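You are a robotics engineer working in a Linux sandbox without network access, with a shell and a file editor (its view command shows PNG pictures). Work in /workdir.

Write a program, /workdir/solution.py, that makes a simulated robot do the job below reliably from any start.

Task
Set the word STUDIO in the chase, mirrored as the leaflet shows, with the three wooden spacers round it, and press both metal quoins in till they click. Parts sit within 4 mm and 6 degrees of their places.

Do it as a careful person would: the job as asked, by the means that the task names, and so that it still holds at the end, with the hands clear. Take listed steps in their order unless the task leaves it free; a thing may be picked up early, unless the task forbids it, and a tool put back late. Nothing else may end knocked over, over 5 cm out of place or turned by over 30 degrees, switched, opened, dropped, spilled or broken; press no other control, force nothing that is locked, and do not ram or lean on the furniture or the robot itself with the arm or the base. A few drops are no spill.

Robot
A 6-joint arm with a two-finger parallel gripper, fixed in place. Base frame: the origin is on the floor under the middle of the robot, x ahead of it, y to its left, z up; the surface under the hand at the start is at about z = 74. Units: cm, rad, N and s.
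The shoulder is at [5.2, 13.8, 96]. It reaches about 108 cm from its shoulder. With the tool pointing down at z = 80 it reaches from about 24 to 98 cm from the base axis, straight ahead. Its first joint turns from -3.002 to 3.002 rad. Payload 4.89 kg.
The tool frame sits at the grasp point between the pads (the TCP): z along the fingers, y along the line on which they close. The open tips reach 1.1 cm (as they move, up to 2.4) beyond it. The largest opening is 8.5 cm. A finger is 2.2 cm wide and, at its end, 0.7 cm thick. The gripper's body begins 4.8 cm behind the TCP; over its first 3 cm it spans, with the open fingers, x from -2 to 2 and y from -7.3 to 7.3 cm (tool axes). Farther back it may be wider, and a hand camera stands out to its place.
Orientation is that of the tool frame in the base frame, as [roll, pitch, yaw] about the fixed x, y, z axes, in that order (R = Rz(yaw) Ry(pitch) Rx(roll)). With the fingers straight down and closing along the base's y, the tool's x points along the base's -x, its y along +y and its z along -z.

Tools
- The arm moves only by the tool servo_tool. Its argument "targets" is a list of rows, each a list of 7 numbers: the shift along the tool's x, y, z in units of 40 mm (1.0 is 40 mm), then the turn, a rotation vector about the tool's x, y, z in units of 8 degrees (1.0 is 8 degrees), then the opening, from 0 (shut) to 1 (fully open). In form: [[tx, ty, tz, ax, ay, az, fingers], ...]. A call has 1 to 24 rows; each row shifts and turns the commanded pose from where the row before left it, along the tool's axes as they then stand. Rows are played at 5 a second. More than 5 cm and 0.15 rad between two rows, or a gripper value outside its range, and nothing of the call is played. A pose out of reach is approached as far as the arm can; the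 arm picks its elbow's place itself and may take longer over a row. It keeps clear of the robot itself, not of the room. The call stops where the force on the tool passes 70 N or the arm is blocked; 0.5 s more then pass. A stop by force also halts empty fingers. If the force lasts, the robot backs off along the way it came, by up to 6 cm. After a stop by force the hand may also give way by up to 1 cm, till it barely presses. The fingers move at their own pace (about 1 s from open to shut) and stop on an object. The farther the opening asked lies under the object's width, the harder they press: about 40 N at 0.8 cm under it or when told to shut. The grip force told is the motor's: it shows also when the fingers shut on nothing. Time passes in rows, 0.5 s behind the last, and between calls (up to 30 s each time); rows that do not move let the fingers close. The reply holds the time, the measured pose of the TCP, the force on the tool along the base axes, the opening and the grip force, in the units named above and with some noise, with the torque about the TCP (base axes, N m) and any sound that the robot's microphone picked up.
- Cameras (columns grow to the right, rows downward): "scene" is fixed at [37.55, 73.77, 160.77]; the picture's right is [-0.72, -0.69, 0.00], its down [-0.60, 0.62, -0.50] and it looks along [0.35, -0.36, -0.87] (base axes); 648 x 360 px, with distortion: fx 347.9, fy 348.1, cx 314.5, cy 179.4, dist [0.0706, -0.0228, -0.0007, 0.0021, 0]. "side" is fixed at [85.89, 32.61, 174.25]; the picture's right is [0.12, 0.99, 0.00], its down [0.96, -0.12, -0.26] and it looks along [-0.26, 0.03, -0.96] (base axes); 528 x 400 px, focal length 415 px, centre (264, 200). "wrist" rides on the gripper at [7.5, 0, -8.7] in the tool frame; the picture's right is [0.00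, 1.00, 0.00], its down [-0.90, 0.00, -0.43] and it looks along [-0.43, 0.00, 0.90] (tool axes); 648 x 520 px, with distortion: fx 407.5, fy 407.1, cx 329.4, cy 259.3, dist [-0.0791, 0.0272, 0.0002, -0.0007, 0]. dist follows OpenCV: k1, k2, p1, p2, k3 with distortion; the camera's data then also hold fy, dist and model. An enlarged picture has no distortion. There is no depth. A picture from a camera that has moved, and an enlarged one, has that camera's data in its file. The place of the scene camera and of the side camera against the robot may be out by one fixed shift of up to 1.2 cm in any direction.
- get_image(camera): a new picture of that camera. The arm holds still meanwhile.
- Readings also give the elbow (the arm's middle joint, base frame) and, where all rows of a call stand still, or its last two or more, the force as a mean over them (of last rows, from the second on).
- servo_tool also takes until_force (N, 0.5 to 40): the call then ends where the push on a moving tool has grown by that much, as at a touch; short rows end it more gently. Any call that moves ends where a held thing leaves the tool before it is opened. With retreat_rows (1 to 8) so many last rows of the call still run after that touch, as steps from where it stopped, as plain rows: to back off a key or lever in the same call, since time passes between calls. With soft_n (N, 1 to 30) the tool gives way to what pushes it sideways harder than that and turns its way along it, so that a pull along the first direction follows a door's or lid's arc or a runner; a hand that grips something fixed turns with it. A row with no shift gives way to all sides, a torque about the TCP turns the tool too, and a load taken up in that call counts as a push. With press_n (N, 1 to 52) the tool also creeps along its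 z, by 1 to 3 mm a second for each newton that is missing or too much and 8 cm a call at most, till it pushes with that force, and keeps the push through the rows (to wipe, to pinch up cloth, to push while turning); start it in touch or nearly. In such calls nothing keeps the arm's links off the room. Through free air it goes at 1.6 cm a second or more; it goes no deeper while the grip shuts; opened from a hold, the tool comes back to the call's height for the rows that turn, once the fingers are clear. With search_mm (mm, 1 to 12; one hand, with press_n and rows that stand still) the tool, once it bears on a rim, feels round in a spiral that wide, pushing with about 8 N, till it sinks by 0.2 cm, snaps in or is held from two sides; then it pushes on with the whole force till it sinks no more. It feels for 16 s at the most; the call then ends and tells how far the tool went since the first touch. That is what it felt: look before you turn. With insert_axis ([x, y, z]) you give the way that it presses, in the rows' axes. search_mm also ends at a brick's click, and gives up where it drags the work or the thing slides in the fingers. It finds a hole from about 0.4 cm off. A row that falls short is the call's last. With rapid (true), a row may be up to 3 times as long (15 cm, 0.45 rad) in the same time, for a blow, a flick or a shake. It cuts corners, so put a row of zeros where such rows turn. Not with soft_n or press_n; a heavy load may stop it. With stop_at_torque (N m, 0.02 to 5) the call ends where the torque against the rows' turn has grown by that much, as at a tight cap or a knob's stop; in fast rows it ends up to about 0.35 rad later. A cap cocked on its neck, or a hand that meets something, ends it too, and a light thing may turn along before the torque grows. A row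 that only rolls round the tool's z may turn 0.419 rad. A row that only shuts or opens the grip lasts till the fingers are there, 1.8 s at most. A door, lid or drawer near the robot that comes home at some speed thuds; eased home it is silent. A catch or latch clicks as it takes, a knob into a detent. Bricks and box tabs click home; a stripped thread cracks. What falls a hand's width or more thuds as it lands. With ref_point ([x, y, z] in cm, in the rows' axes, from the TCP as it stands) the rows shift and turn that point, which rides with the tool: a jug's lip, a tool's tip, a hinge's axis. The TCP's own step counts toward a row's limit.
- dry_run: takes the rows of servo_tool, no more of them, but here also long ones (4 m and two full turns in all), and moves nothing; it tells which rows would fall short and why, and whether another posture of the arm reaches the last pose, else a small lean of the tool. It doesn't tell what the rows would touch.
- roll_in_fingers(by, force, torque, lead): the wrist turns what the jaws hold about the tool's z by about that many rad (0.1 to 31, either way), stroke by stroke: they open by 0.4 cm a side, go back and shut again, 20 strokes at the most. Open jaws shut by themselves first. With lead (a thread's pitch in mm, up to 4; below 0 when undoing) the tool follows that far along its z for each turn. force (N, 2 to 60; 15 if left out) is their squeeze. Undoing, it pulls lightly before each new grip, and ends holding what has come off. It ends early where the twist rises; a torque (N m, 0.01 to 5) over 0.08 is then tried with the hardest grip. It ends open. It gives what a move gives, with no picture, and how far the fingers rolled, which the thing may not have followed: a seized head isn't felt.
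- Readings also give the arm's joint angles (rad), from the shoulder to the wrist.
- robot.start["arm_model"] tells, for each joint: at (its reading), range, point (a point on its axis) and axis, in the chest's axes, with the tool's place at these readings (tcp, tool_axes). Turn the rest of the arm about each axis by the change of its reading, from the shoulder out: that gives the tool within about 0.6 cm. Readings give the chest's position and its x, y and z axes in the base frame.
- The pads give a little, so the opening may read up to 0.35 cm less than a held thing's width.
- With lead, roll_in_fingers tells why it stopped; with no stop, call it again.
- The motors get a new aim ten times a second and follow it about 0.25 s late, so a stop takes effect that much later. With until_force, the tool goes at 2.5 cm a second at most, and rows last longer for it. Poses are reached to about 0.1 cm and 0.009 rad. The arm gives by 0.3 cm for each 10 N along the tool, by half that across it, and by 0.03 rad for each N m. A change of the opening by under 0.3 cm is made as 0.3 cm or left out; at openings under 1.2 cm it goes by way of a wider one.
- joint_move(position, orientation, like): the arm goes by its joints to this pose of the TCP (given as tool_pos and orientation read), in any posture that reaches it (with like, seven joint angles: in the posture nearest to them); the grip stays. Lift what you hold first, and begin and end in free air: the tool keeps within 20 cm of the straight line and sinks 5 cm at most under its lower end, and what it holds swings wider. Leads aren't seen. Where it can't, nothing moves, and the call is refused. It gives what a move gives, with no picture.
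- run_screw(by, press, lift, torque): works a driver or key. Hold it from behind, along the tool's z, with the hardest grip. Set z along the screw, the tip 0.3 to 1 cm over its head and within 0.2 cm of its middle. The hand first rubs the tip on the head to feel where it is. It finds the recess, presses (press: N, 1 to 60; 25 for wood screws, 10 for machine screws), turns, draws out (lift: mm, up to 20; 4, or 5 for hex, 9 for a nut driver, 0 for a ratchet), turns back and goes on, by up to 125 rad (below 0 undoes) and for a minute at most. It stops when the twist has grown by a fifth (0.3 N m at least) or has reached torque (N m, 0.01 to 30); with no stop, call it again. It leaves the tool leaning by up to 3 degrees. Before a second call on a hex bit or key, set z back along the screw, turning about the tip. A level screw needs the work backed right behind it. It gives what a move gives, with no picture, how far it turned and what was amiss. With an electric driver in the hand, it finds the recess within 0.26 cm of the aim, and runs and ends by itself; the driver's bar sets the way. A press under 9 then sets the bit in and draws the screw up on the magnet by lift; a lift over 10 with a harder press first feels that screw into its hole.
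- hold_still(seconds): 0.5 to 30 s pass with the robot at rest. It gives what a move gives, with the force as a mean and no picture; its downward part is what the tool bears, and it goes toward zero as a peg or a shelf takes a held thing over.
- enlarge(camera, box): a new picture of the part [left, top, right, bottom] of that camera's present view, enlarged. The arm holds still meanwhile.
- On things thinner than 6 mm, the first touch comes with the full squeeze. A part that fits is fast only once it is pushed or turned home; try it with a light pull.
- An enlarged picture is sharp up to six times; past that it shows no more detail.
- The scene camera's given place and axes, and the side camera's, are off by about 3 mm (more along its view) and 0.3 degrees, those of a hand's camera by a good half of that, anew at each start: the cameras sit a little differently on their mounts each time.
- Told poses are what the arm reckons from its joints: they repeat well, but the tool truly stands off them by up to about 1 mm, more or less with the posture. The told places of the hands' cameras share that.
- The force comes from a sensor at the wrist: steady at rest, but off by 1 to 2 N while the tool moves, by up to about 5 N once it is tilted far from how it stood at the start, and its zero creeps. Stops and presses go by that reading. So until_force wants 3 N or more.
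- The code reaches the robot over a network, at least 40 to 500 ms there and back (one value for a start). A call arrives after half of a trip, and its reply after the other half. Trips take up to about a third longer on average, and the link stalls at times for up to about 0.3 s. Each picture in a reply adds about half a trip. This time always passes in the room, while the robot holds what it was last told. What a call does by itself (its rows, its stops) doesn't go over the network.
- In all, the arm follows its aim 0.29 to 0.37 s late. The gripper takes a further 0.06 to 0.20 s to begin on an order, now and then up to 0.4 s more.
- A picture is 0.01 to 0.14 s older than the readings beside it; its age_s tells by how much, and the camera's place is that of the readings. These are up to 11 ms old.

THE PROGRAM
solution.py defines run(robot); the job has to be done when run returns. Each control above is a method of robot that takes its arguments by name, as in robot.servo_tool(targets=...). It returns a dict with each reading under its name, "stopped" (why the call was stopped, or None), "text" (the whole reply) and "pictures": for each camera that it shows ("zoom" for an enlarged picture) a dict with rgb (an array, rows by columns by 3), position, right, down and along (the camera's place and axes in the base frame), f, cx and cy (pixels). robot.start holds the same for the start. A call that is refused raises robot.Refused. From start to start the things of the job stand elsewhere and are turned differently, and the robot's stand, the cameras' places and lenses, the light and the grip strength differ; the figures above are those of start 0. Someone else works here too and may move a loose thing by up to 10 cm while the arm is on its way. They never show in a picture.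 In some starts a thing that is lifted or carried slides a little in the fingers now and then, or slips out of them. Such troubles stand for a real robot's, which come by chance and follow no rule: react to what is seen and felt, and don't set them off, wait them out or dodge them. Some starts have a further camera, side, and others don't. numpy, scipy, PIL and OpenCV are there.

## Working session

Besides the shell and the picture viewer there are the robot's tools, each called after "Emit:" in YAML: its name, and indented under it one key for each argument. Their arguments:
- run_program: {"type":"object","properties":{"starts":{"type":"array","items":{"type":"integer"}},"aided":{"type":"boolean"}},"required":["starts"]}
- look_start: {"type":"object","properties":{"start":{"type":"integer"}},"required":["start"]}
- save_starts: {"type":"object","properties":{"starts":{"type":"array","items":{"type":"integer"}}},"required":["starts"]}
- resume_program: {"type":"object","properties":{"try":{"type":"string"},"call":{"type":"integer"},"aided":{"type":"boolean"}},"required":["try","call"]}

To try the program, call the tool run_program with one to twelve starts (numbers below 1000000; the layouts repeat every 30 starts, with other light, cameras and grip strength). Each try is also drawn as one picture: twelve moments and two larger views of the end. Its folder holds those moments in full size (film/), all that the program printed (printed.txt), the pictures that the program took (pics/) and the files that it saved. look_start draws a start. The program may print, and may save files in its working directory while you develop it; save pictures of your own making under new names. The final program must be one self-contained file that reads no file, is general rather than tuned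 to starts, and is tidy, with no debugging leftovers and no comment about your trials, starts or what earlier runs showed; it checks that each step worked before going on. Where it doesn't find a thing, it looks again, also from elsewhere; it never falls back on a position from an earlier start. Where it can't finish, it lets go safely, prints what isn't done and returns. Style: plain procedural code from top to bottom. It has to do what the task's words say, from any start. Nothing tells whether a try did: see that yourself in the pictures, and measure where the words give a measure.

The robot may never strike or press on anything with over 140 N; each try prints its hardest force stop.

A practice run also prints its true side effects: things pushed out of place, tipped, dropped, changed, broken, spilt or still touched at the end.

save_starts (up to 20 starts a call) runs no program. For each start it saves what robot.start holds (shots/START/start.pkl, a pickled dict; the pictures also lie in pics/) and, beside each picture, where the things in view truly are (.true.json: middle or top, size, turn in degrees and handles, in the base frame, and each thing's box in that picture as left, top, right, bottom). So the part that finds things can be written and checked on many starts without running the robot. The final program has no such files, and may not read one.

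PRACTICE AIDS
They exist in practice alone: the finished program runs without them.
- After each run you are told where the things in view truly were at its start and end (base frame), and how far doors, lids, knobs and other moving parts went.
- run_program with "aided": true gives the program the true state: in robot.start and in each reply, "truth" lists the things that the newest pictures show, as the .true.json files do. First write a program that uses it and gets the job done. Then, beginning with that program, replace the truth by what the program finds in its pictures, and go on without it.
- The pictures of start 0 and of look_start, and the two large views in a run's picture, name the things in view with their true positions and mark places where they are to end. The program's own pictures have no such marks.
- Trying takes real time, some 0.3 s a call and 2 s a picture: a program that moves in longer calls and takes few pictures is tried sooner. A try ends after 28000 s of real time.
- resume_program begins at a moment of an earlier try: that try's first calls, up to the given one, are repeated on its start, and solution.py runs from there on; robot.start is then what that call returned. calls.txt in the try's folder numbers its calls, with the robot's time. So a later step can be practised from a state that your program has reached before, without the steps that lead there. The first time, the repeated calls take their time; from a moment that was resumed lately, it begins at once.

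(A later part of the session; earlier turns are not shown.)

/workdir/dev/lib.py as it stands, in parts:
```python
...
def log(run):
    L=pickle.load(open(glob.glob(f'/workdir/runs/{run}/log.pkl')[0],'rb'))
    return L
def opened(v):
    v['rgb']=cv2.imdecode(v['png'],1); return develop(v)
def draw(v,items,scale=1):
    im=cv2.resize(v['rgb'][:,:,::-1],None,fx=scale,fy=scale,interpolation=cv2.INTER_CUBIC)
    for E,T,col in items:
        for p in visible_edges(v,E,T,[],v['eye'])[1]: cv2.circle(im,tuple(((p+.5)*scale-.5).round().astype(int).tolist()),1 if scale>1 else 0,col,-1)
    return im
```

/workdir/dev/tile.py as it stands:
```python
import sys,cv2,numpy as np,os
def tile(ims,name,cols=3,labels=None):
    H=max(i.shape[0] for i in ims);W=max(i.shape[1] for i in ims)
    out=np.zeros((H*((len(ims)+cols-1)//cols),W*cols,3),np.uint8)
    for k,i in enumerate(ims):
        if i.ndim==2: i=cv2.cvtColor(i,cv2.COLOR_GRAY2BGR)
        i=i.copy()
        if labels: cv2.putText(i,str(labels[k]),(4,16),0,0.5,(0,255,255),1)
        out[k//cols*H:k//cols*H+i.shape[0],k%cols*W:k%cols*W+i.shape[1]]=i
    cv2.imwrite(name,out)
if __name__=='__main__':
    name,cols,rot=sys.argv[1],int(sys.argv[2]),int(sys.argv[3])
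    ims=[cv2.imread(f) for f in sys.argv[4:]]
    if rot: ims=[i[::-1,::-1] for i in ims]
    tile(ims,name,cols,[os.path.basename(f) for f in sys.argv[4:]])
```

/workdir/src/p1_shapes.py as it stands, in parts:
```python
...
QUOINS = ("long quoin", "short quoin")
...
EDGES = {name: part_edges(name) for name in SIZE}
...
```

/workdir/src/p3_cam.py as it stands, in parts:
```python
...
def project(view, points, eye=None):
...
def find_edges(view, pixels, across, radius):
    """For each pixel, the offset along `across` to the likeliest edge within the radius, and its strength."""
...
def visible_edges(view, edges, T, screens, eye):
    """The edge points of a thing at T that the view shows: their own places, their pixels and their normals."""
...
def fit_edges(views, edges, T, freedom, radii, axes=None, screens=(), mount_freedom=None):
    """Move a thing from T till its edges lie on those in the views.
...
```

Emit:
run_program:
  starts: [0,1,2,3,4,5,6,7,9,10]
  aided: true

```text
start 0: the program ran to its end; ended at 622 s after 368 calls; force stops 0; side effects: none; picture: runs/013_start0/film.png
truly, at the start (base frame, cm): wide furniture bar middle [83.1, 22.9, 74.9], turned -91.0 degrees; narrow furniture bar middle [51.4, 45.1, 74.9], turned 87.0 degrees; short furniture block middle [89.0, 56.9, 74.9], turned -50.0 degrees; letter o block middle [67.1, -2.7, 75.2], turned 97.0 degrees; letter i block middle [73.9, 13.6, 75.2], turned -37.0 degrees; letter d block middle [81.9, 4.8, 75.2], turned 151.0 degrees; letter u block middle [57.6, 55.4, 75.2], turned 162.0 degrees; letter t block middle [82.4, 47.5, 75.2], turned 166.0 degrees; letter s block middle [74.6, 63.1, 75.2], turned -158.0 degrees; short spring quoin middle [52.7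, 25.6, 74.8], turned -174.0 degrees; long spring quoin middle [64.4, 12.8, 74.8], turned 177.0 degrees; letter l block middle [58.5, 2.5, 75.2], turned -92.0 degrees
truly, at the end (base frame, cm): wide furniture bar middle [71.5, 35.0, 75.7], turned -90.0 degrees; narrow furniture bar middle [64.2, 35.0, 75.7], turned 90.0 degrees; short furniture block middle [67.7, 44.1, 75.7], turned -90.0 degrees; letter o block middle [67.7, 41.0, 76.0], turned 90.0 degrees; letter i block middle [67.7, 38.5, 76.0], turned -90.0 degrees; letter d block middle [67.7, 36.1, 76.0], turned -90.0 degrees; letter u block middle [67.7, 32.8, 76.0], turned -90.0 degrees; letter t block middle [67.7, 29.6, 76.0], turned -90.0 degrees; letter s block middle [67.7, 26.4, 76.0], turned -90.0 degrees; short spring quoin middle [67.6, 23.8, 75.9], turned -90.0 degrees; long spring quoin middle [62.4, 35.0, 75.9], turned -90.0 degrees; letter l block middle [58.5, 2.5, 75.2], turned -92.0 degrees; leaflet middle [103.3, 29.8, 87.3], turned -94.0 degrees; letter n block middle [68.0, 65.0, 75.2], turned -88.0 degrees
END done 11 clicks 0 calls 368 t 622.0 cpu 22

start 1: the program ran to its end; ended at 621 s after 365 calls; force stops 0; side effects: none; picture: runs/013_start1/film.png
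truly, at the start (base frame, cm): wide furniture bar middle [78.5, 22.5, 74.9], turned 99.0 degrees; narrow furniture bar middle [48.0, 7.8, 74.9], turned 68.0 degrees; short furniture block middle [60.6, 38.2, 74.9], turned 95.0 degrees; letter o block middle [55.0, -19.0, 75.2], turned -37.0 degrees; letter i block middle [68.3, -1.7, 75.2], turned -172.0 degrees; letter d block middle [83.5, 1.8, 75.2], turned -158.0 degrees; letter u block middle [47.2, 48.2, 75.2], turned -101.0 degrees; letter t block middle [71.0, 49.0, 75.2], turned 98.0 degrees; letter s block middle [54.6, 44.4, 75.2], turned -70.0 degrees; short spring quoin middle [57.5, -6.7, 74.8], turned -123.0 degrees; long spring quoin middle [74.9, -19.4, 74.8], turned 29.0 degrees; letter l block middle [53.5, -12.5, 75.2], turned -92.0 degrees
truly, at the end (base frame, cm): wide furniture bar middle [66.5, 20.0, 75.7], turned -90.0 degrees; narrow furniture bar middle [59.2, 20.0, 75.7], turned 90.0 degrees; short furniture block middle [62.7, 29.1, 75.7], turned 90.0 degrees; letter o block middle [62.7, 26.0, 76.0], turned -90.0 degrees; letter i block middle [62.7, 23.5, 76.0], turned 90.0 degrees; letter d block middle [62.7, 21.1, 76.0], turned -90.0 degrees; letter u block middle [62.7, 17.8, 76.0], turned -90.0 degrees; letter t block middle [62.7, 14.6, 76.0], turned -90.0 degrees; letter s block middle [62.7, 11.4, 76.0], turned -90.0 degrees; short spring quoin middle [57.5, -6.7, 74.8], turned -123.0 degrees; long spring quoin middle [75.1, -19.0, 75.0], turned 0.0 degrees; letter l block middle [53.5, -12.5, 75.2], turned -92.0 degrees
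wide bar: the fingers met something over the wide bar
long quoin: there is no clear way
long quoin: there is no clear way
long quoin: there is no clear way
long quoin: there is no clear way
long quoin: there is no clear way
CRASH ^^^^^^^^^
  File "solution.py", line 1214, in g
    try: r=f(job,*a,**k)
           ~^^^^^^^^^^^^
  File "solution.py", line 1165, in set_part
    raise Trouble("gave up")
<run_path>.Trouble: gave up

END done 9 clicks 0 calls 365 t 621.0 cpu 25

start 2: the program ran to its end; ended at 754 s after 360 calls; force stops 0; side effects: none; picture: runs/013_start2/film.png
truly, at the start (base frame, cm): wide furniture bar middle [83.7, 33.3, 74.9], turned -79.0 degrees; narrow furniture bar middle [52.3, 34.0, 74.9], turned 92.0 degrees; short furniture block middle [53.9, 66.1, 74.9], turned -100.0 degrees; letter o block middle [61.3, 11.1, 75.2], turned -110.0 degrees; letter i block middle [83.1, 14.1, 75.2], turned 41.0 degrees; letter d block middle [59.9, -9.8, 75.2], turned 157.0 degrees; letter u block middle [60.5, 61.2, 75.2], turned -174.0 degrees; letter t block middle [50.7, 55.8, 75.2], turned -69.0 degrees; letter s block middle [86.5, 65.2, 75.2], turned 61.0 degrees; short spring quoin middle [85.5, -6.3, 74.8], turned 102.0 degrees; long spring quoin middle [84.5, 4.5, 74.8], turned -1.0 degrees
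truly, at the end (base frame, cm): wide furniture bar middle [71.5, 35.0, 75.7], turned -90.0 degrees; narrow furniture bar middle [64.2, 35.0, 75.7], turned -90.0 degrees; short furniture block middle [67.7, 44.1, 75.7], turned 90.0 degrees; letter o block middle [67.7, 41.0, 76.0], turned 90.0 degrees; letter i block middle [67.7, 38.5, 76.0], turned -90.0 degrees; letter d block middle [67.7, 36.1, 76.0], turned -90.0 degrees; letter u block middle [67.7, 32.8, 76.0], turned -90.0 degrees; letter t block middle [67.7, 29.5, 76.0], turned -90.0 degrees; letter s block middle [67.7, 26.4, 76.0], turned -90.0 degrees; short spring quoin middle [67.6, 23.8, 75.9], turned 90.0 degrees; long spring quoin middle [62.4, 35.0, 75.9], turned 90.0 degrees; letter l block middle [58.5, 2.5, 75.2], turned -92.0 degrees; leaflet middle [100.7, 23.7, 87.3], turned -89.0 degrees; letter n block middle [68.0, 65.0, 75.2], turned -88.0 degrees
END done 11 clicks 0 calls 360 t 753.3 cpu 23

start 3: the program ran to its end; ended at 387 s after 181 calls; force stops 0; side effects: tf u is still touched; picture: runs/013_start3/film.png
truly, at the start (base frame, cm): wide furniture bar middle [81.9, 6.4, 74.9], turned -123.0 degrees; narrow furniture bar middle [60.7, 33.1, 74.9], turned -89.0 degrees; short furniture block middle [85.2, 34.6, 74.9], turned -149.0 degrees; letter o block middle [75.5, -12.1, 75.2], turned 112.0 degrees; letter i block middle [92.1, -8.6, 75.2], turned 146.0 degrees; letter d block middle [65.7, -0.5, 75.2], turned 56.0 degrees; letter u block middle [85.3, 45.8, 75.2], turned -19.0 degrees; letter t block middle [81.0, 59.3, 75.2], turned -68.0 degrees; letter s block middle [63.1, 59.5, 75.2], turned -155.0 degrees; short spring quoin middle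 [56.0, -6.9, 74.8], turned 84.0 degrees; long spring quoin middle [57.4, 13.0, 74.8], turned -159.0 degrees; letter l block middle [63.5, -7.5, 75.2], turned -92.0 degrees
truly, at the end (base frame, cm): wide furniture bar middle [76.4, 25.1, 75.7], turned -90.0 degrees; narrow furniture bar middle [59.1, 27.7, 74.9], turned -89.0 degrees; short furniture block middle [72.6, 34.1, 75.7], turned 90.0 degrees; letter o block middle [72.6, 31.0, 76.0], turned 90.0 degrees; letter i block middle [72.6, 28.5, 76.0], turned 90.0 degrees; letter d block middle [72.6, 26.1, 76.0], turned -90.0 degrees; letter u block middle [85.3, 45.9, 80.1], turned -19.0 degrees; letter t block middle [81.0, 59.3, 75.2], turned -68.0 degrees; letter s block middle [63.1, 59.5, 75.2], turned -155.0 degrees; short spring quoin middle [56.0, -6.9, 74.8], turned 84.0 degrees; long spring quoin middle [57.4, 13.0, 74.8], turned -159.0 degrees; letter n block middle [73.0, 55.0, 75.2], turned -88.0 degrees; leaflet middle [107.1, 31.8, 87.3], turned -89.0 degrees
D: the arm stopped on its way (stopped in row 10: the held thing left the tool; the commanded pose is now the measured one)
U: there is no clear way
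CRASH  carry
    travel(job, T @ job["grip"])
    ~~~~~~^^^^^^^^^^^^^^^^^^^^^^
  File "solution.py", line 851, in travel
    raise Trouble("there is no clear way")
<run_path>.Trouble: there is no clear way

END done 5 clicks 0 calls 181 t 387.1 cpu 21

start 4: the program ran to its end; ended at 1334 s after 694 calls; force stops 0; side effects: none; picture: runs/013_start4/film.png
truly, at the start (base frame, cm): wide furniture bar middle [85.9, 33.8, 74.9], turned -91.0 degrees; narrow furniture bar middle [51.0, 33.9, 74.9], turned -90.0 degrees; short furniture block middle [80.1, 44.9, 74.9], turned 52.0 degrees; letter o block middle [69.6, 8.5, 75.2], turned 95.0 degrees; letter i block middle [70.1, -9.2, 75.2], turned -172.0 degrees; letter d block middle [50.5, 12.7, 75.2], turned 157.0 degrees; letter u block middle [82.1, 60.4, 75.2], turned 14.0 degrees; letter t block middle [60.8, 49.5, 75.2], turned -29.0 degrees; letter s block middle [74.3, 54.6, 75.2], turned 170.0 degrees; short spring quoin middle [53.5, 2.6, 74.8], turned -113.0 degrees; long spring quoin middle [81.9, 9.1, 74.8], turned -118.0 degrees
truly, at the end (base frame, cm): wide furniture bar middle [71.5, 30.0, 75.7], turned -90.0 degrees; narrow furniture bar middle [48.9, 30.1, 74.9], turned -63.0 degrees; short furniture block middle [67.7, 39.1, 75.8], turned -90.0 degrees; letter o block middle [67.7, 36.0, 76.0], turned 90.0 degrees; letter i block middle [67.6, 33.5, 76.0], turned 90.0 degrees; letter d block middle [67.7, 31.1, 76.0], turned -90.0 degrees; letter u block middle [67.6, 27.8, 76.0], turned -90.0 degrees; letter t block middle [67.6, 24.6, 76.0], turned -90.0 degrees; letter s block middle [67.7, 21.5, 76.0], turned -90.0 degrees; short spring quoin middle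 [53.5, 2.6, 74.8], turned -113.0 degrees; long spring quoin middle [81.9, 9.1, 74.8], turned -118.0 degrees
narrow bar: the arm stopped on its way (stopped in row 8: the held thing left the tool; the commanded pose is now the measured one)
narrow bar: the narrow bar could not be made out
narrow bar: the narrow bar could not be made out
narrow bar: the narrow bar could not be made out
narrow bar: the narrow bar could not be made out
narrow bar: the narrow bar could not be made out
CRASH ^^^^^^^^^
  File "solution.py", line 1214, in g
    try: r=f(job,*a,**k)
           ~^^^^^^^^^^^^
  File "solution.py", line 1165, in set_part
    raise Trouble("gave up")
<run_path>.Trouble: gave up

END done 8 clicks 0 calls 694 t 1334.4 cpu 126

start 5: the program ran to its end; ended at 598 s after 359 calls; force stops 0; side effects: none; picture: runs/013_start5/film.png
truly, at the start (base frame, cm): wide furniture bar middle [82.5, 22.3, 74.9], turned 77.0 degrees; narrow furniture bar middle [59.7, 13.0, 74.9], turned -4.0 degrees; short furniture block middle [57.9, 60.0, 74.9], turned 132.0 degrees; letter o block middle [71.1, 4.6, 75.2], turned -9.0 degrees; letter i block middle [64.1, 3.2, 75.2], turned -1.0 degrees; letter d block middle [82.6, 2.5, 75.2], turned -114.0 degrees; letter u block middle [77.0, 52.2, 75.2], turned -56.0 degrees; letter t block middle [62.8, 52.4, 75.2], turned -10.0 degrees; letter s block middle [51.3, 37.9, 75.2], turned 63.0 degrees; short spring quoin middle [88.5, -4.3, 74.8], turned -18.0 degrees; long spring quoin middle [69.5, -3.0, 74.8], turned -7.0 degrees
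truly, at the end (base frame, cm): wide furniture bar middle [71.5, 30.0, 75.7], turned 90.0 degrees; narrow furniture bar middle [64.2, 30.0, 75.7], turned 90.0 degrees; short furniture block middle [67.7, 39.1, 75.7], turned 90.0 degrees; letter o block middle [67.7, 36.0, 76.0], turned -90.0 degrees; letter i block middle [67.7, 33.5, 76.0], turned 90.0 degrees; letter d block middle [67.7, 31.1, 76.0], turned -90.0 degrees; letter u block middle [67.6, 27.8, 76.0], turned -90.0 degrees; letter t block middle [67.7, 24.6, 76.0], turned -90.0 degrees; letter s block middle [67.7, 21.4, 76.0], turned -90.0 degrees; short spring quoin middle [67.6, 18.8, 75.9], turned 90.0 degrees; long spring quoin middle [62.4, 30.0, 75.9], turned 90.0 degrees; letter l block middle [58.5, -2.5, 75.2], turned -92.0 degrees; leaflet middle [102.5, 22.2, 87.3], turned -92.0 degrees; letter n block middle [68.0, 60.0, 75.2], turned -88.0 degrees
END done 11 clicks 0 calls 359 t 598.2 cpu 24

start 6: the program ran to its end; ended at 652 s after 374 calls; force stops 0; side effects: none; picture: runs/013_start6/film.png
truly, at the start (base frame, cm): wide furniture bar middle [66.2, 15.3, 74.9], turned 103.0 degrees; narrow furniture bar middle [37.9, 25.5, 74.9], turned 97.0 degrees; short furniture block middle [65.9, 36.5, 74.9], turned -162.0 degrees; letter o block middle [66.9, -2.2, 75.2], turned 91.0 degrees; letter i block middle [39.6, 7.4, 75.2], turned -62.0 degrees; letter d block middle [47.6, -13.0, 75.2], turned 125.0 degrees; letter u block middle [37.6, 43.1, 75.2], turned -87.0 degrees; letter t block middle [39.2, 63.5, 75.2], turned 68.0 degrees; letter s block middle [44.6, 50.9, 75.2], turned 102.0 degrees; short spring quoin middle [79.3, -0.2, 74.8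], turned 33.0 degrees; long spring quoin middle [67.0, -12.1, 74.8], turned -175.0 degrees; letter l block middle [43.5, -2.5, 75.2], turned -92.0 degrees
truly, at the end (base frame, cm): wide furniture bar middle [56.4, 30.0, 75.7], turned -90.0 degrees; narrow furniture bar middle [49.2, 30.0, 75.7], turned -90.0 degrees; short furniture block middle [52.6, 39.1, 75.7], turned 90.0 degrees; letter o block middle [52.6, 36.0, 76.0], turned 90.0 degrees; letter i block middle [52.6, 33.5, 76.0], turned -90.0 degrees; letter d block middle [52.6, 31.1, 76.0], turned -90.0 degrees; letter u block middle [52.6, 27.8, 76.0], turned -90.0 degrees; letter t block middle [52.7, 24.6, 76.0], turned -90.0 degrees; letter s block middle [52.7, 21.5, 76.0], turned -90.0 degrees; short spring quoin middle [52.6, 18.9, 75.9], turned 90.0 degrees; long spring quoin middle [47.4, 30.0, 75.9], turned 90.0 degrees; letter l block middle [43.5, -2.5, 75.2], turned -92.0 degrees; leaflet middle [86.0, 28.8, 87.3], turned -91.0 degrees; letter n block middle [53.0, 60.0, 75.2], turned -88.0 degrees
wide bar: the fingers met something over the wide bar
END done 11 clicks 0 calls 374 t 651.8 cpu 24

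start 7: the program ran to its end; ended at 760 s after 420 calls; force stops 0; side effects: none; picture: runs/013_start7/film.png
truly, at the start (base frame, cm): wide furniture bar middle [90.3, 21.7, 74.9], turned -106.0 degrees; narrow furniture bar middle [57.7, 23.6, 74.9], turned 88.0 degrees; short furniture block middle [58.4, 40.1, 74.9], turned 156.0 degrees; letter o block middle [75.9, -4.0, 75.2], turned -85.0 degrees; letter i block middle [102.6, -1.2, 75.2], turned 83.0 degrees; letter d block middle [78.9, 6.7, 75.2], turned 121.0 degrees; letter u block middle [63.5, 55.5, 75.2], turned 117.0 degrees; letter t block middle [66.7, 68.5, 75.2], turned -21.0 degrees; letter s block middle [56.1, 49.6, 75.2], turned -153.0 degrees; short spring quoin middle [58.5, 9.1, 74.8], turned 36.0 degrees; long spring quoin middle [91.8, 1.2, 74.8], turned 111.0 degrees
truly, at the end (base frame, cm): wide furniture bar middle [76.5, 30.0, 75.7], turned -90.0 degrees; narrow furniture bar middle [69.2, 30.0, 75.7], turned 90.0 degrees; short furniture block middle [72.7, 39.1, 75.7], turned 90.0 degrees; letter o block middle [72.7, 36.0, 76.0], turned 90.0 degrees; letter i block middle [72.7, 33.5, 76.0], turned -90.0 degrees; letter d block middle [72.7, 31.1, 76.0], turned -90.0 degrees; letter u block middle [72.7, 27.8, 76.0], turned -90.0 degrees; letter t block middle [72.7, 24.6, 76.0], turned -90.0 degrees; letter s block middle [72.7, 21.4, 76.0], turned -90.0 degrees; short spring quoin middle [72.6, 18.8, 75.9], turned 90.0 degrees; long spring quoin middle [67.4, 30.0, 75.9], turned 90.0 degrees; letter l block middle [63.5, -2.5, 75.2], turned -92.0 degrees; leaflet middle [107.2, 31.3, 87.3], turned -90.0 degrees; letter n block middle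 [73.0, 60.0, 75.2], turned -88.0 degrees
long quoin: the arm stopped on its way (stopped in row 9: the held thing left the tool; the commanded pose is now the measured one)
solution.py:1194: UserWarning: Gimbal lock detected. Setting third angle to zero since it is not possible to uniquely determine all angles.
  if isinstance(v,dict): return 'view' if 'rgb' in v else '{'+', '.join(f'{k}:{_f(x)}' for k,x in v.items())+'}'
long quoin: the long quoin could not be made out
END done 11 clicks 0 calls 420 t 759.8 cpu 33

start 9: the program ran to its end; ended at 826 s after 432 calls; force stops 0; side effects: none; picture: runs/013_start9/film.png
truly, at the start (base frame, cm): wide furniture bar middle [83.5, 23.7, 74.9], turned -81.0 degrees; narrow furniture bar middle [52.9, 19.5, 74.9], turned 104.0 degrees; short furniture block middle [73.9, 61.5, 74.9], turned 152.0 degrees; letter o block middle [69.1, 1.4, 75.2], turned -120.0 degrees; letter i block middle [67.9, -13.9, 75.2], turned -100.0 degrees; letter d block middle [72.2, -7.1, 75.2], turned 86.0 degrees; letter u block middle [77.2, 52.0, 75.2], turned -6.0 degrees; letter t block middle [82.1, 41.5, 75.2], turned -150.0 degrees; letter s block middle [58.3, 59.3, 75.2], turned 15.0 degrees; short spring quoin middle [80.0, -5.4, 74.8], turned -139.0 degrees; long spring quoin middle [91.0, -4.5, 74.8], turned 68.0 degrees; letter l block middle [58.5, -7.5, 75.2], turned -92.0 degrees
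truly, at the end (base frame, cm): wide furniture bar middle [71.4, 25.0, 75.7], turned -90.0 degrees; narrow furniture bar middle [64.2, 25.0, 75.7], turned -90.0 degrees; short furniture block middle [67.6, 34.1, 75.7], turned -90.0 degrees; letter o block middle [67.6, 31.0, 76.0], turned 90.0 degrees; letter i block middle [67.6, 28.5, 76.0], turned 90.0 degrees; letter d block middle [67.6, 26.1, 76.0], turned -90.0 degrees; letter u block middle [67.7, 22.8, 76.0], turned -90.0 degrees; letter t block middle [67.7, 19.6, 76.0], turned -90.0 degrees; letter s block middle [67.7, 16.5, 76.0], turned -90.0 degrees; short spring quoin middle [67.6, 13.9, 75.9], turned -90.0 degrees; long spring quoin middle [62.4, 25.0, 75.9], turned 90.0 degrees; letter l block middle [58.5, -7.5, 75.2], turned -92.0 degrees; leaflet middle [101.2, 25.9, 87.3], turned -84.0 degrees; letter n block middle [68.0, 55.0, 75.2], turned -88.0 degrees
narrow bar: the narrow bar is not between the fingers
short quoin: the short quoin could not be made out
END done 11 clicks 0 calls 432 t 825.2 cpu 33

start 10: the program ran to its end; ended at 781 s after 392 calls; force stops 0; side effects: none; picture: runs/013_start10/film.png
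truly, at the start (base frame, cm): wide furniture bar middle [67.6, 41.8, 74.9], turned -90.0 degrees; narrow furniture bar middle [42.1, 25.2, 74.9], turned 95.0 degrees; short furniture block middle [57.9, 57.8, 74.9], turned -100.0 degrees; letter o block middle [62.9, 9.5, 75.2], turned -86.0 degrees; letter i block middle [55.1, 8.5, 75.2], turned -8.0 degrees; letter d block middle [72.1, -0.9, 75.2], turned -9.0 degrees; letter u block middle [66.0, 63.7, 75.2], turned 76.0 degrees; letter t block middle [43.2, 46.9, 75.2], turned 173.0 degrees; letter s block middle [45.7, 58.3, 75.2], turned -110.0 degrees; short spring quoin middle [75.1, 34.3, 74.8], turned -97.0 degrees; long spring quoin middle [41.6, 4.2, 74.8], turned -47.0 degrees; letter l block middle [48.5, 2.5, 75.2], turned -92.0 degrees
truly, at the end (base frame, cm): wide furniture bar middle [61.4, 35.0, 75.7], turned -90.0 degrees; narrow furniture bar middle [54.2, 35.0, 75.7], turned -90.0 degrees; short furniture block middle [57.6, 44.1, 75.7], turned 90.0 degrees; letter o block middle [57.6, 41.0, 76.0], turned 90.0 degrees; letter i block middle [57.6, 38.5, 76.0], turned -90.0 degrees; letter d block middle [57.6, 36.1, 76.0], turned -90.0 degrees; letter u block middle [57.6, 32.8, 76.0], turned -90.0 degrees; letter t block middle [57.6, 29.6, 76.0], turned -90.0 degrees; letter s block middle [57.6, 26.4, 76.0], turned -90.0 degrees; short spring quoin middle [57.6, 23.9, 75.9], turned -90.0 degrees; long spring quoin middle [52.4, 35.0, 75.9], turned -90.0 degrees; letter l block middle [48.5, 2.5, 75.2], turned -92.0 degrees; leaflet middle [93.1, 32.3, 87.3], turned -88.0 degrees; letter n block middle [58.0, 65.0, 75.2], turned -88.0 degrees
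block: the block is not between the fingers
long quoin: the long quoin could not be made out
END done 11 clicks 0 calls 392 t 780.2 cpu 31
```

```bash
cd /workdir/runs && grep -h "press=" 013_start{0,2}/trace.txt; for s in 1 6 3 9 10; do echo "== $s"; grep -m1 -B4 -A9 TROUBLE 013_start$s/trace.txt | cut -c1-150; done
```

```text
328    . press=50 tool [0.04 -5.55 4.45 | 179.9 0.0 -179.6] F [  3.8 -10.8  40. ] w 0.0  heard:SNAP
364    . press=50 tool [11.14 -0.38 4.46 | -179.8 0.2 -89.9] F [  1.6 -11.   39.8] w 0.0  heard:SNAP
311    . press=50 tool [0.05 -5.55 4.42 | 179.4 -0.1 179.9] F [ 3.6 -9.4 40.3] w 0.0  heard:SNAP
356    . press=50 tool [11.25 -0.41 4.42 | 179.8 0.3 -89.9] F [ 1.3 -9.3 40.1] w 0.0  heard:SNAP
== 1
28   take_stock -> {wide bar:[78.40 22.62 74.94 | 0.0 0.0 99.1]}
28  locate -> [78.40 22.62 74.94 | 0.0 0.0 99.1]
28  pick wide bar [78.40 22.62 74.94 | 0.0 0.0 -80.9] [2.00 0.00 2.62 | 180.0 0.0 0.0] 4.30
30   . until=5 tool [-0.67 15.81 3.25 | -179.7 -0.3 9.3] F [-1.2  0.4  1.9] w 4.28 TOUCH
31   !!! TROUBLE the fingers met something over the wide bar
31  recover
32  locate wide bar
34   snap 12
34    seed [81.1 28.4] wide bar 0.67 wide bar 0.48 block 0.44
34   take_stock -> {wide bar:[81.03 28.86 74.94 | 0.0 0.0 99.1]}
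36   snap 13
36    seed [81.1 28.8] wide bar 0.80 block 0.58 block 0.58
36   take_stock -> {wide bar:[81.06 28.85 74.94 | 0.0 0.0 99.2]}
36  locate -> [81.06 28.85 74.94 | 0.0 0.0 99.2]
== 6
28   take_stock -> {wide bar:[66.28 15.34 74.99 | 0.0 0.0 102.8]}
28  locate -> [66.28 15.34 74.99 | 0.0 0.0 102.8]
28  pick wide bar [66.28 15.34 74.99 | 0.0 0.0 -77.2] [2.00 0.00 2.62 | 180.0 0.0 0.0] 4.30
30   . until=5 tool [16.68 13.73 3.26 | -179.8 0.0 12.3] F [0.2 0.2 1.2] w 4.3 TOUCH
31   !!! TROUBLE the fingers met something over the wide bar
31  recover
32  locate wide bar
34   snap 12
34   search wide bar [66.28 15.34 74.99]
36    snap 13
36     seed [70.2 10. ] wide bar 0.89 block 0.56 block 0.56
36    take_stock -> {wide bar:[70.19 10.05 74.99 | 0.0 0.0 103.0]}
38   snap 14
38    seed [70.2 10. ] wide bar 0.88 wide bar 0.61 block 0.53
== 3
138  pick D [65.69 -0.47 75.20 | 0.0 0.0 56.0] [0.00 0.00 2.11 | 180.0 0.0 180.0] 6.88
140   . until=5 tool [25.50 -7.33 2.45 | -180.0 -0.1 -34.0] F [-0.8 -0.2  0.7] w 6.9 
142  seat_type D
143   .  part [16.81 -14.17 2.81 | -0.1 0.0 86.5] F [-0.5  0.2  0.8] w 4.02 stopped in row 10: the held thing left the tool; the commanded pose is now
143   !!! TROUBLE the arm stopped on its way (stopped in row 10: the held thing left the tool; the commanded pose is now the measured one)
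143  recover
144  locate D
146   snap 24
146   search D [58.74  8.26 75.54]
148    snap 25
148     seed [60.1  6.5] D 0.75 U 0.61 U 0.61
148     seed [59.  27.4] narrow bar 0.88 D 0.30 D 0.27
148     seed [59.3  8.9] U 0.38 L 0.29 D 0.29
148     seed [102.   10.9] long quoin 0.43 D 0.20 D 0.19
== 9
271   take_stock -> {narrow bar:[53.01 19.52 74.98 | 0.0 0.0 104.2]}
271  locate -> [53.01 19.52 74.98 | 0.0 0.0 104.2]
271  pick narrow bar [53.01 19.52 74.98 | 0.0 0.0 104.2] [2.00 0.00 2.75 | 180.0 0.0 0.0] 3.50
273   . until=5 tool [3.57 -15.45 2.96 | -179.8 0.1 -165.4] F [-0.3  0.1 -0.2] w 3.48 
274   !!! TROUBLE the narrow bar is not between the fingers
274  recover
275  locate narrow bar
277   snap 38
277    seed [50.7 15.2] narrow bar 0.68 narrow bar 0.63 short quoin 0.21
277   take_stock -> {narrow bar:[50.65 15.23 74.98 | 0.0 0.0 104.9]}
279   snap 39
279    seed [50.7 15.2] narrow bar 0.63 narrow bar 0.55 short quoin 0.20
279   take_stock -> {narrow bar:[50.66 15.25 74.98 | 0.0 0.0 104.9]}
279  locate -> [50.66 15.25 74.98 | 0.0 0.0 104.9]
== 10
57   take_stock -> {block:[57.84 57.78 74.97 | 0.0 0.0 -100.4]}
57  locate -> [57.84 57.78 74.97 | 0.0 0.0 -100.4]
57  pick block [57.84 57.78 74.97 | 0.0 0.0 79.6] [0.00 0.00 2.32 | 180.0 0.0 180.0] 6.88
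59   . until=5 tool [-22.70 -0.13 2.46 | 179.9 0.2 -10.4] F [-0.2  0.1  0.9] w 6.91 
60   !!! TROUBLE the block is not between the fingers
60  recover
61  locate block
63   snap 15
63   search block [57.81 57.79 75.52]
65    snap 16
65     seed [53.6 52. ] block 0.76 block 0.76 block 0.74
65    take_stock -> {block:[53.57 52.04 74.97 | 0.0 0.0 72.8]}
67   snap 17
67    seed [53.6 51.9] block 0.77 block 0.77 block 0.48
```

```bash
cd /workdir/runs && cat > ../dev/slides.py <<'E'
import re,sys,glob
for f in sorted(glob.glob(f'/workdir/runs/{sys.argv[1]}*/trace.txt')):
    for l in open(f):
        if 'grip change' in l:
            n=[float(x) for x in re.findall(r'-?\d+\.?\d*',l)][1:]
            if max(map(abs,n[:3]))>.2 or abs(n[4])>2.5 or abs(n[3])>2.5 or max(n[6:8])<.6 or (len(n)>8 and (max(map(abs,n[8:11]))>.22 or n[11]>1)): print(f.split('/')[-2],' '.join(l.split()))
E
python3 ../dev/slides.py 013
```

```text
013_start0 250 grip change S [0.10 0.01 0.18 | 0.1 3.1 0.3] sup (0.59, 0.82) TRUE [ 0.11 -0.01 0.04] tilt 0
013_start10 100 grip change O [-0.03 -0.07 0.13 | -0.2 3.1 -0.2] sup (0.64, 0.81) TRUE [-0.01 -0.06 -0.05] tilt 1
013_start10 231 grip change S [0.04 -0.03 -0.33 | 0.2 2.6 0.3] sup (0.47, 0.86) TRUE [ 0.05 -0.01 -0.51] tilt 1
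013_start10 278 grip change long quoin [0.08 0.00 -0.02 | 0.0 0.0 0.0] sup (0.74, 0.73) TRUE [ 0.1 0.03 -0.01] tilt 90
013_start4 59 grip change block [0.04 0.03 -0.29 | 0.0 -5.8 -0.0] sup (0.44, 0.94) TRUE [ 0.05 -0.03 -0.3 ] tilt 1
013_start4 190 grip change U [0.04 -0.02 -0.19 | 0.3 1.8 0.3] sup (0.57, 0.84) TRUE [ 0.01 -0.08 -0.34] tilt 1
013_start4 243 grip change S [0.07 -0.02 -0.23 | 0.0 2.4 0.0] sup (0.59, 0.87) TRUE [ 0.05 -0.07 -0.47] tilt 1
013_start6 244 grip change S [0.01 -0.01 0.13 | 0.2 3.1 0.2] sup (0.60, 0.81) TRUE [-0. 0.03 -0.09] tilt 0
013_start7 240 grip change S [0.10 0.01 0.12 | 0.1 3.4 0.1] sup (0.61, 0.80) TRUE [-0.01 0.03 -0.08] tilt 0
013_start7 299 grip change long quoin [0.03 0.00 -0.05 | -0.0 0.1 0.0] sup (0.62, 0.68) TRUE [-0.01 -0.03 0.06] tilt 90
013_start9 311 grip change long quoin [-0.03 -0.00 0.01 | 0.0 -0.0 -0.0] sup (0.66, 0.67) TRUE [ 0.03 -0.03 0.03] tilt 90
```

```bash
cd /workdir/runs && echo == 4; grep -m1 -B2 -A17 TROUBLE 013_start4/trace.txt | cut -c1-130; for s in 7 9 10; do echo "== $s"; grep -m1 -B9 "made out" 013_start$s/trace.txt | cut -c1-130; done; echo == 1;  grep -m1 -B9 "no clear" 013_start1/trace.txt | cut -c1-150; echo == 3;  grep -m1 -B4 "no clear" 013_start3/trace.txt | cut -c1-150
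```

```text
== 4
269  seat_bar narrow bar
270   .  part [3.34 -22.00 2.22 | 0.0 0.2 -135.5] F [-0.2  1.4  0.8] w 0.71 stopped in row 8: the held thing left the tool; the co
270   !!! TROUBLE the arm stopped on its way (stopped in row 8: the held thing left the tool; the commanded pose is now the measur
270  recover
271  locate narrow bar
273   snap 38
273    seed [56.6 -0.3] L 0.31 N 0.23 N 0.22
273   search narrow bar [46.05 26.76 75.59]
275    snap 39
277    snap 40
277    survey 44
279     snap 41
281     snap 42
283     snap 43
285     snap 44
287     snap 45
289     snap 46
289     spot_leaflet -> ([92.53 37.52 74.09 | 0.0 0.0 -88.7], 0.84)
289    survey -> (view, view, view, view, view, view)
289     seed [68.  59.7] N 0.70 N 0.62 L 0.52
== 7
320   snap 51
320    seed [91.  -0.2] long quoin 0.49 long quoin 0.42 long quoin 0.42
320   search long quoin [91.84 -0.18 76.93]
322    snap 52
322     seed [91.  -0.2] long quoin 0.63 long quoin 0.58 long quoin 0.55
322     seed [101.6 -30.7] long quoin 0.36 long quoin 0.26 N 0.15
322    take_stock -> {long quoin:[91.84 -0.20 76.93 | -89.1 90.0 0.0]}
324   snap 53
324    seed [91.  -0.2] long quoin 0.49 long quoin 0.42 long quoin 0.42
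324   !!! TROUBLE the long quoin could not be made out
== 9
372    take_stock -> {short quoin:[80.09 -5.47 74.88 | 90.0 0.0 131.5]}
374   snap 57
374    seed [80.  -5.4] short quoin 0.52 short quoin 0.46 short quoin 0.46
374   search short quoin [80.09 -5.47 74.88]
376    snap 58
376     seed [80.  -5.5] short quoin 0.71 short quoin 0.58 short quoin 0.58
376    take_stock -> {short quoin:[80.07 -5.49 74.88 | 90.0 0.0 131.5]}
378   snap 59
378    seed [80.  -5.4] short quoin 0.51 short quoin 0.45 short quoin 0.45
378   !!! TROUBLE the short quoin could not be made out
== 10
294    take_stock -> {long quoin:[48.92 8.16 74.87 | 90.0 0.0 179.8]}
296   snap 49
296    seed [49.   8.1] long quoin 0.54 long quoin 0.43 long quoin 0.38
296   search long quoin [48.92  8.16 74.87]
298    snap 50
298     seed [49.   8.2] long quoin 0.74 long quoin 0.58 long quoin 0.55
298    take_stock -> {long quoin:[48.92 8.16 74.87 | 90.0 0.0 179.7]}
300   snap 51
300    seed [48.9  8.1] long quoin 0.53 long quoin 0.43 long quoin 0.38
300   !!! TROUBLE the long quoin could not be made out
== 1
288    let_go 1.00
290  locate long quoin
292   snap 42
292    seed [ 74.9 -18.7] long quoin 0.69 long quoin 0.69 long quoin 0.45
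292   take_stock -> {long quoin:[74.94 -18.92 75.04 | 0.0 0.0 9.8]}
292  locate -> [74.94 -18.92 75.04 | 0.0 0.0 9.8]
292  pick long quoin [74.94 -18.92 75.04 | 0.0 0.0 -170.2] [0.00 -0.45 2.13 | 180.0 0.0 90.0] 7.60
294   . until=5 tool [38.49 11.94 2.36 | 179.9 -0.1 9.9] F [-1.1  0.1  0.2] w 7.6 
296  seat_quoin long quoin
296   !!! TROUBLE there is no clear way
== 3
176  locate -> [85.28 45.76 75.20 | 0.0 0.0 -19.1]
176  pick U [85.28 45.76 75.20 | 0.0 0.0 -19.1] [0.00 0.00 2.11 | 180.0 0.0 180.0] 6.88
178   . until=5 tool [-20.85 12.25 2.54 | 179.9 -0.1 -108.8] F [-0.5 -0.7  0.7] w 6.9 
180  seat_type U
180   !!! TROUBLE there is no clear way
```

```bash
cd /workdir/dev && cat > show.py <<'E'
from lib import *
# show.py run idx... : pictures with the believed parts drawn in
ims=[]; lab=[]
for a in sys.argv[1:]:
    if '_' in a: L=log(a); r=a; continue
    i=int(a); v=opened(L[i]); j=v['job']
    it=[(EDGES[n],T,(0,255,0)) for n,T in j['parts'].items() if n not in j['done']]
    if j['held']: it.append((EDGES[j['held']],j['tool']@inv(j['grip']),(0,0,255)))
    ims.append(draw(v,it)); lab.append(f"{r} {i} call {v['call']} {v['tag']}")
tile(ims,'/workdir/v/a.png',min(3 if len(ims)>4 or len(ims)==3 else 2,len(ims)),lab)
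E
python3 show.py 013_start4 38 39 013_start7 51 013_start9 57 013_start10 49 013_start9 39
```

```text
(no output)
```

View /workdir/v/a.png

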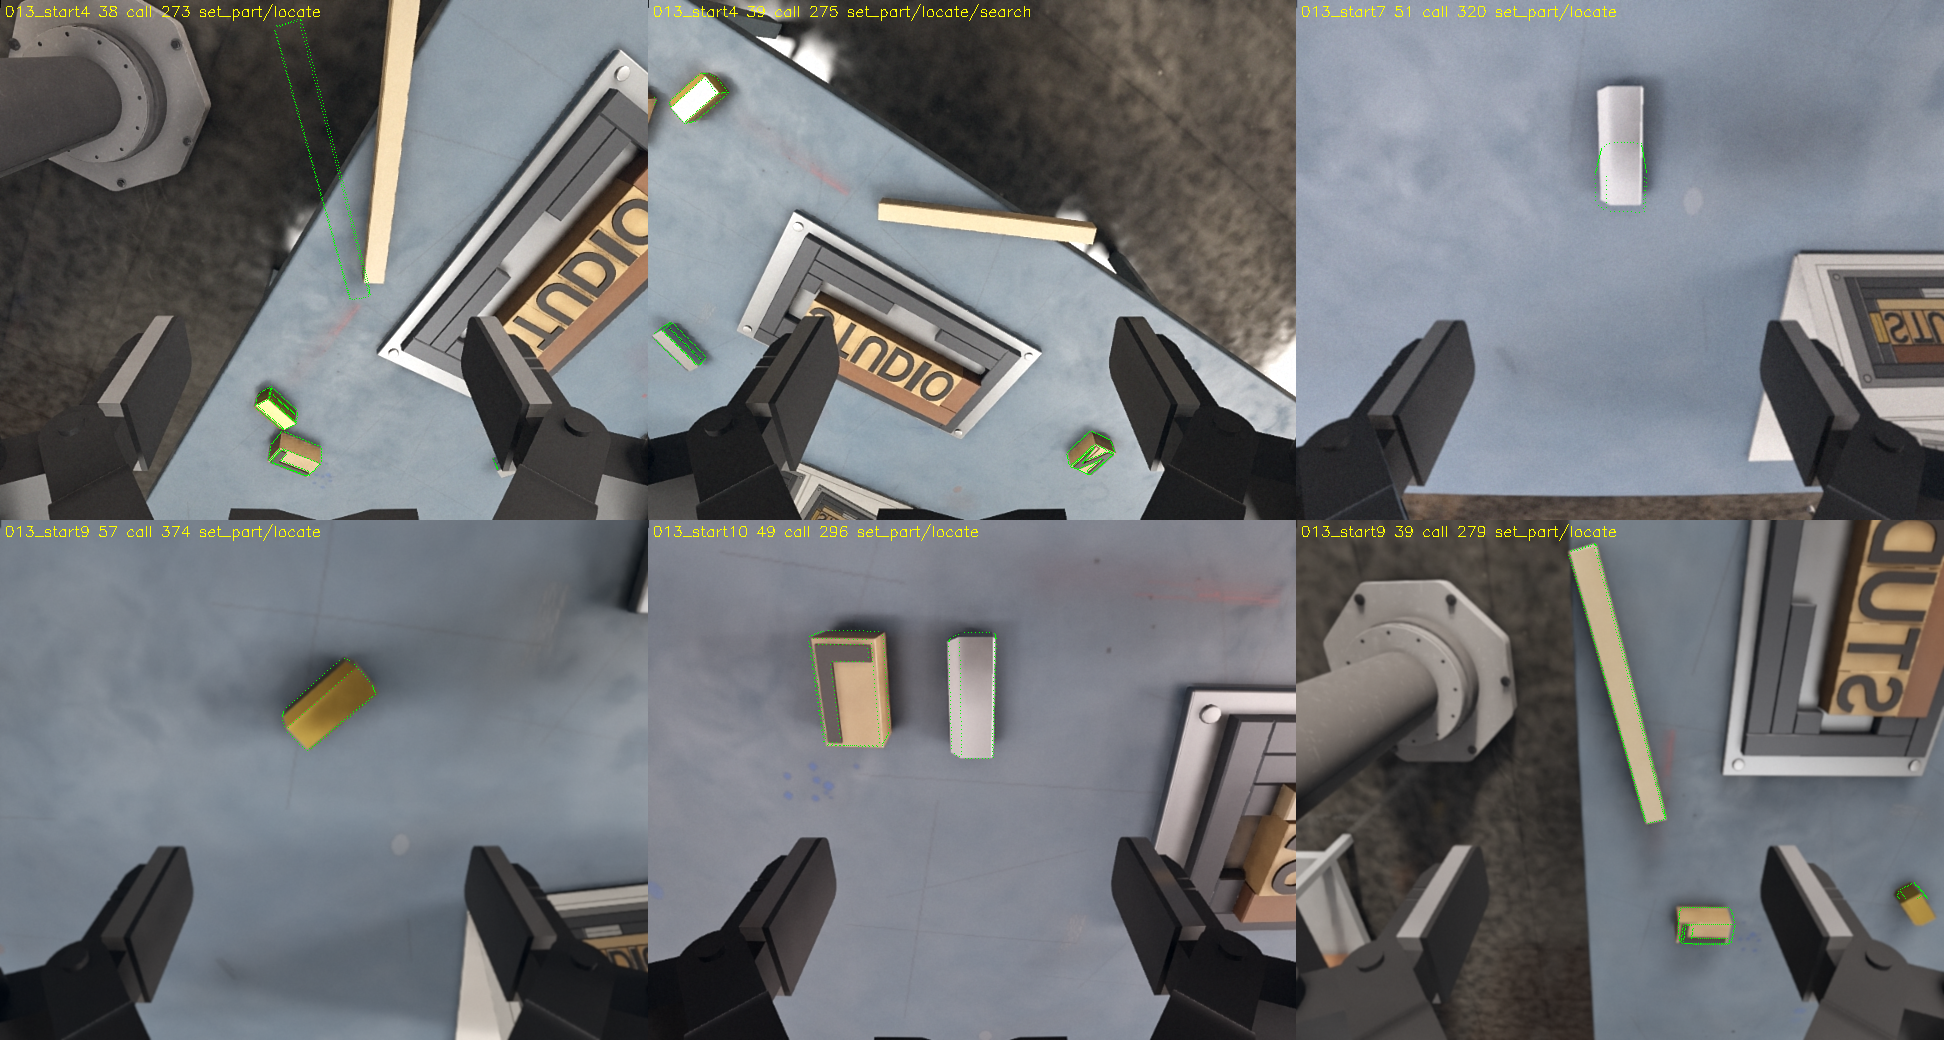

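```bash
cd /workdir/dev && cat > t16.py <<'E'
from lib import *
def zoom(v,n,T,R=3,sc=4,sz=120):
    pts,px,ac=visible_edges(v,EDGES[n],T,[],v['eye']); off,st=find_edges(v,px,ac,R)
    c=project(v,T[:3,3]).round()
    im=cv2.resize(cv2.getRectSubPix(v['rgb'],(sz+1,sz+1),tuple(map(float,c))),None,fx=sc,fy=sc,interpolation=cv2.INTER_CUBIC)[:,:,::-1].copy()
    for p,o,s in zip(px,off,st):
        q=((p-c+sz/2+.5)*sc-.5).round().astype(int).tolist()
        cv2.circle(im,q,1,(0,0,255) if s<.06 else (255,0,0) if abs(o)>1 else (0,255,0),-1)
    return im
if __name__=='__main__':
  ims=[];lab=[]
  for r,i,n in (('013_start9',57,'short quoin'),('013_start10',49,'long quoin'),('012_start8',40,'long quoin'),('012_start8',45,'short quoin')):
    v=opened(log(r)[i]); T,s,_=fit_edges([v],EDGES[n],v['job']['parts'][n],(.5,.5,0,0,0,.1),(5,3,2)); ims.append(zoom(v,n,T,3,3,150)); lab.append(round(s,2))
  L=log('013_start0')
  for v in L:
    j=v['job']; n=j['held']
    if n in('S','O','block','D')+QUOINS and len(ims)<12:
        opened(v); T,s,_=fit_edges([v],EDGES[n],j['tool']@inv(j['grip']),(.2,.03,0,0,0,.003),(6,4,3),j['tool']); ims.append(zoom(v,n,T,3,2,226)); lab.append(round(s,2))
  tile(ims,'../v/a.png',4,lab)
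E
python3 t16.py
```

```text
(no output)
```

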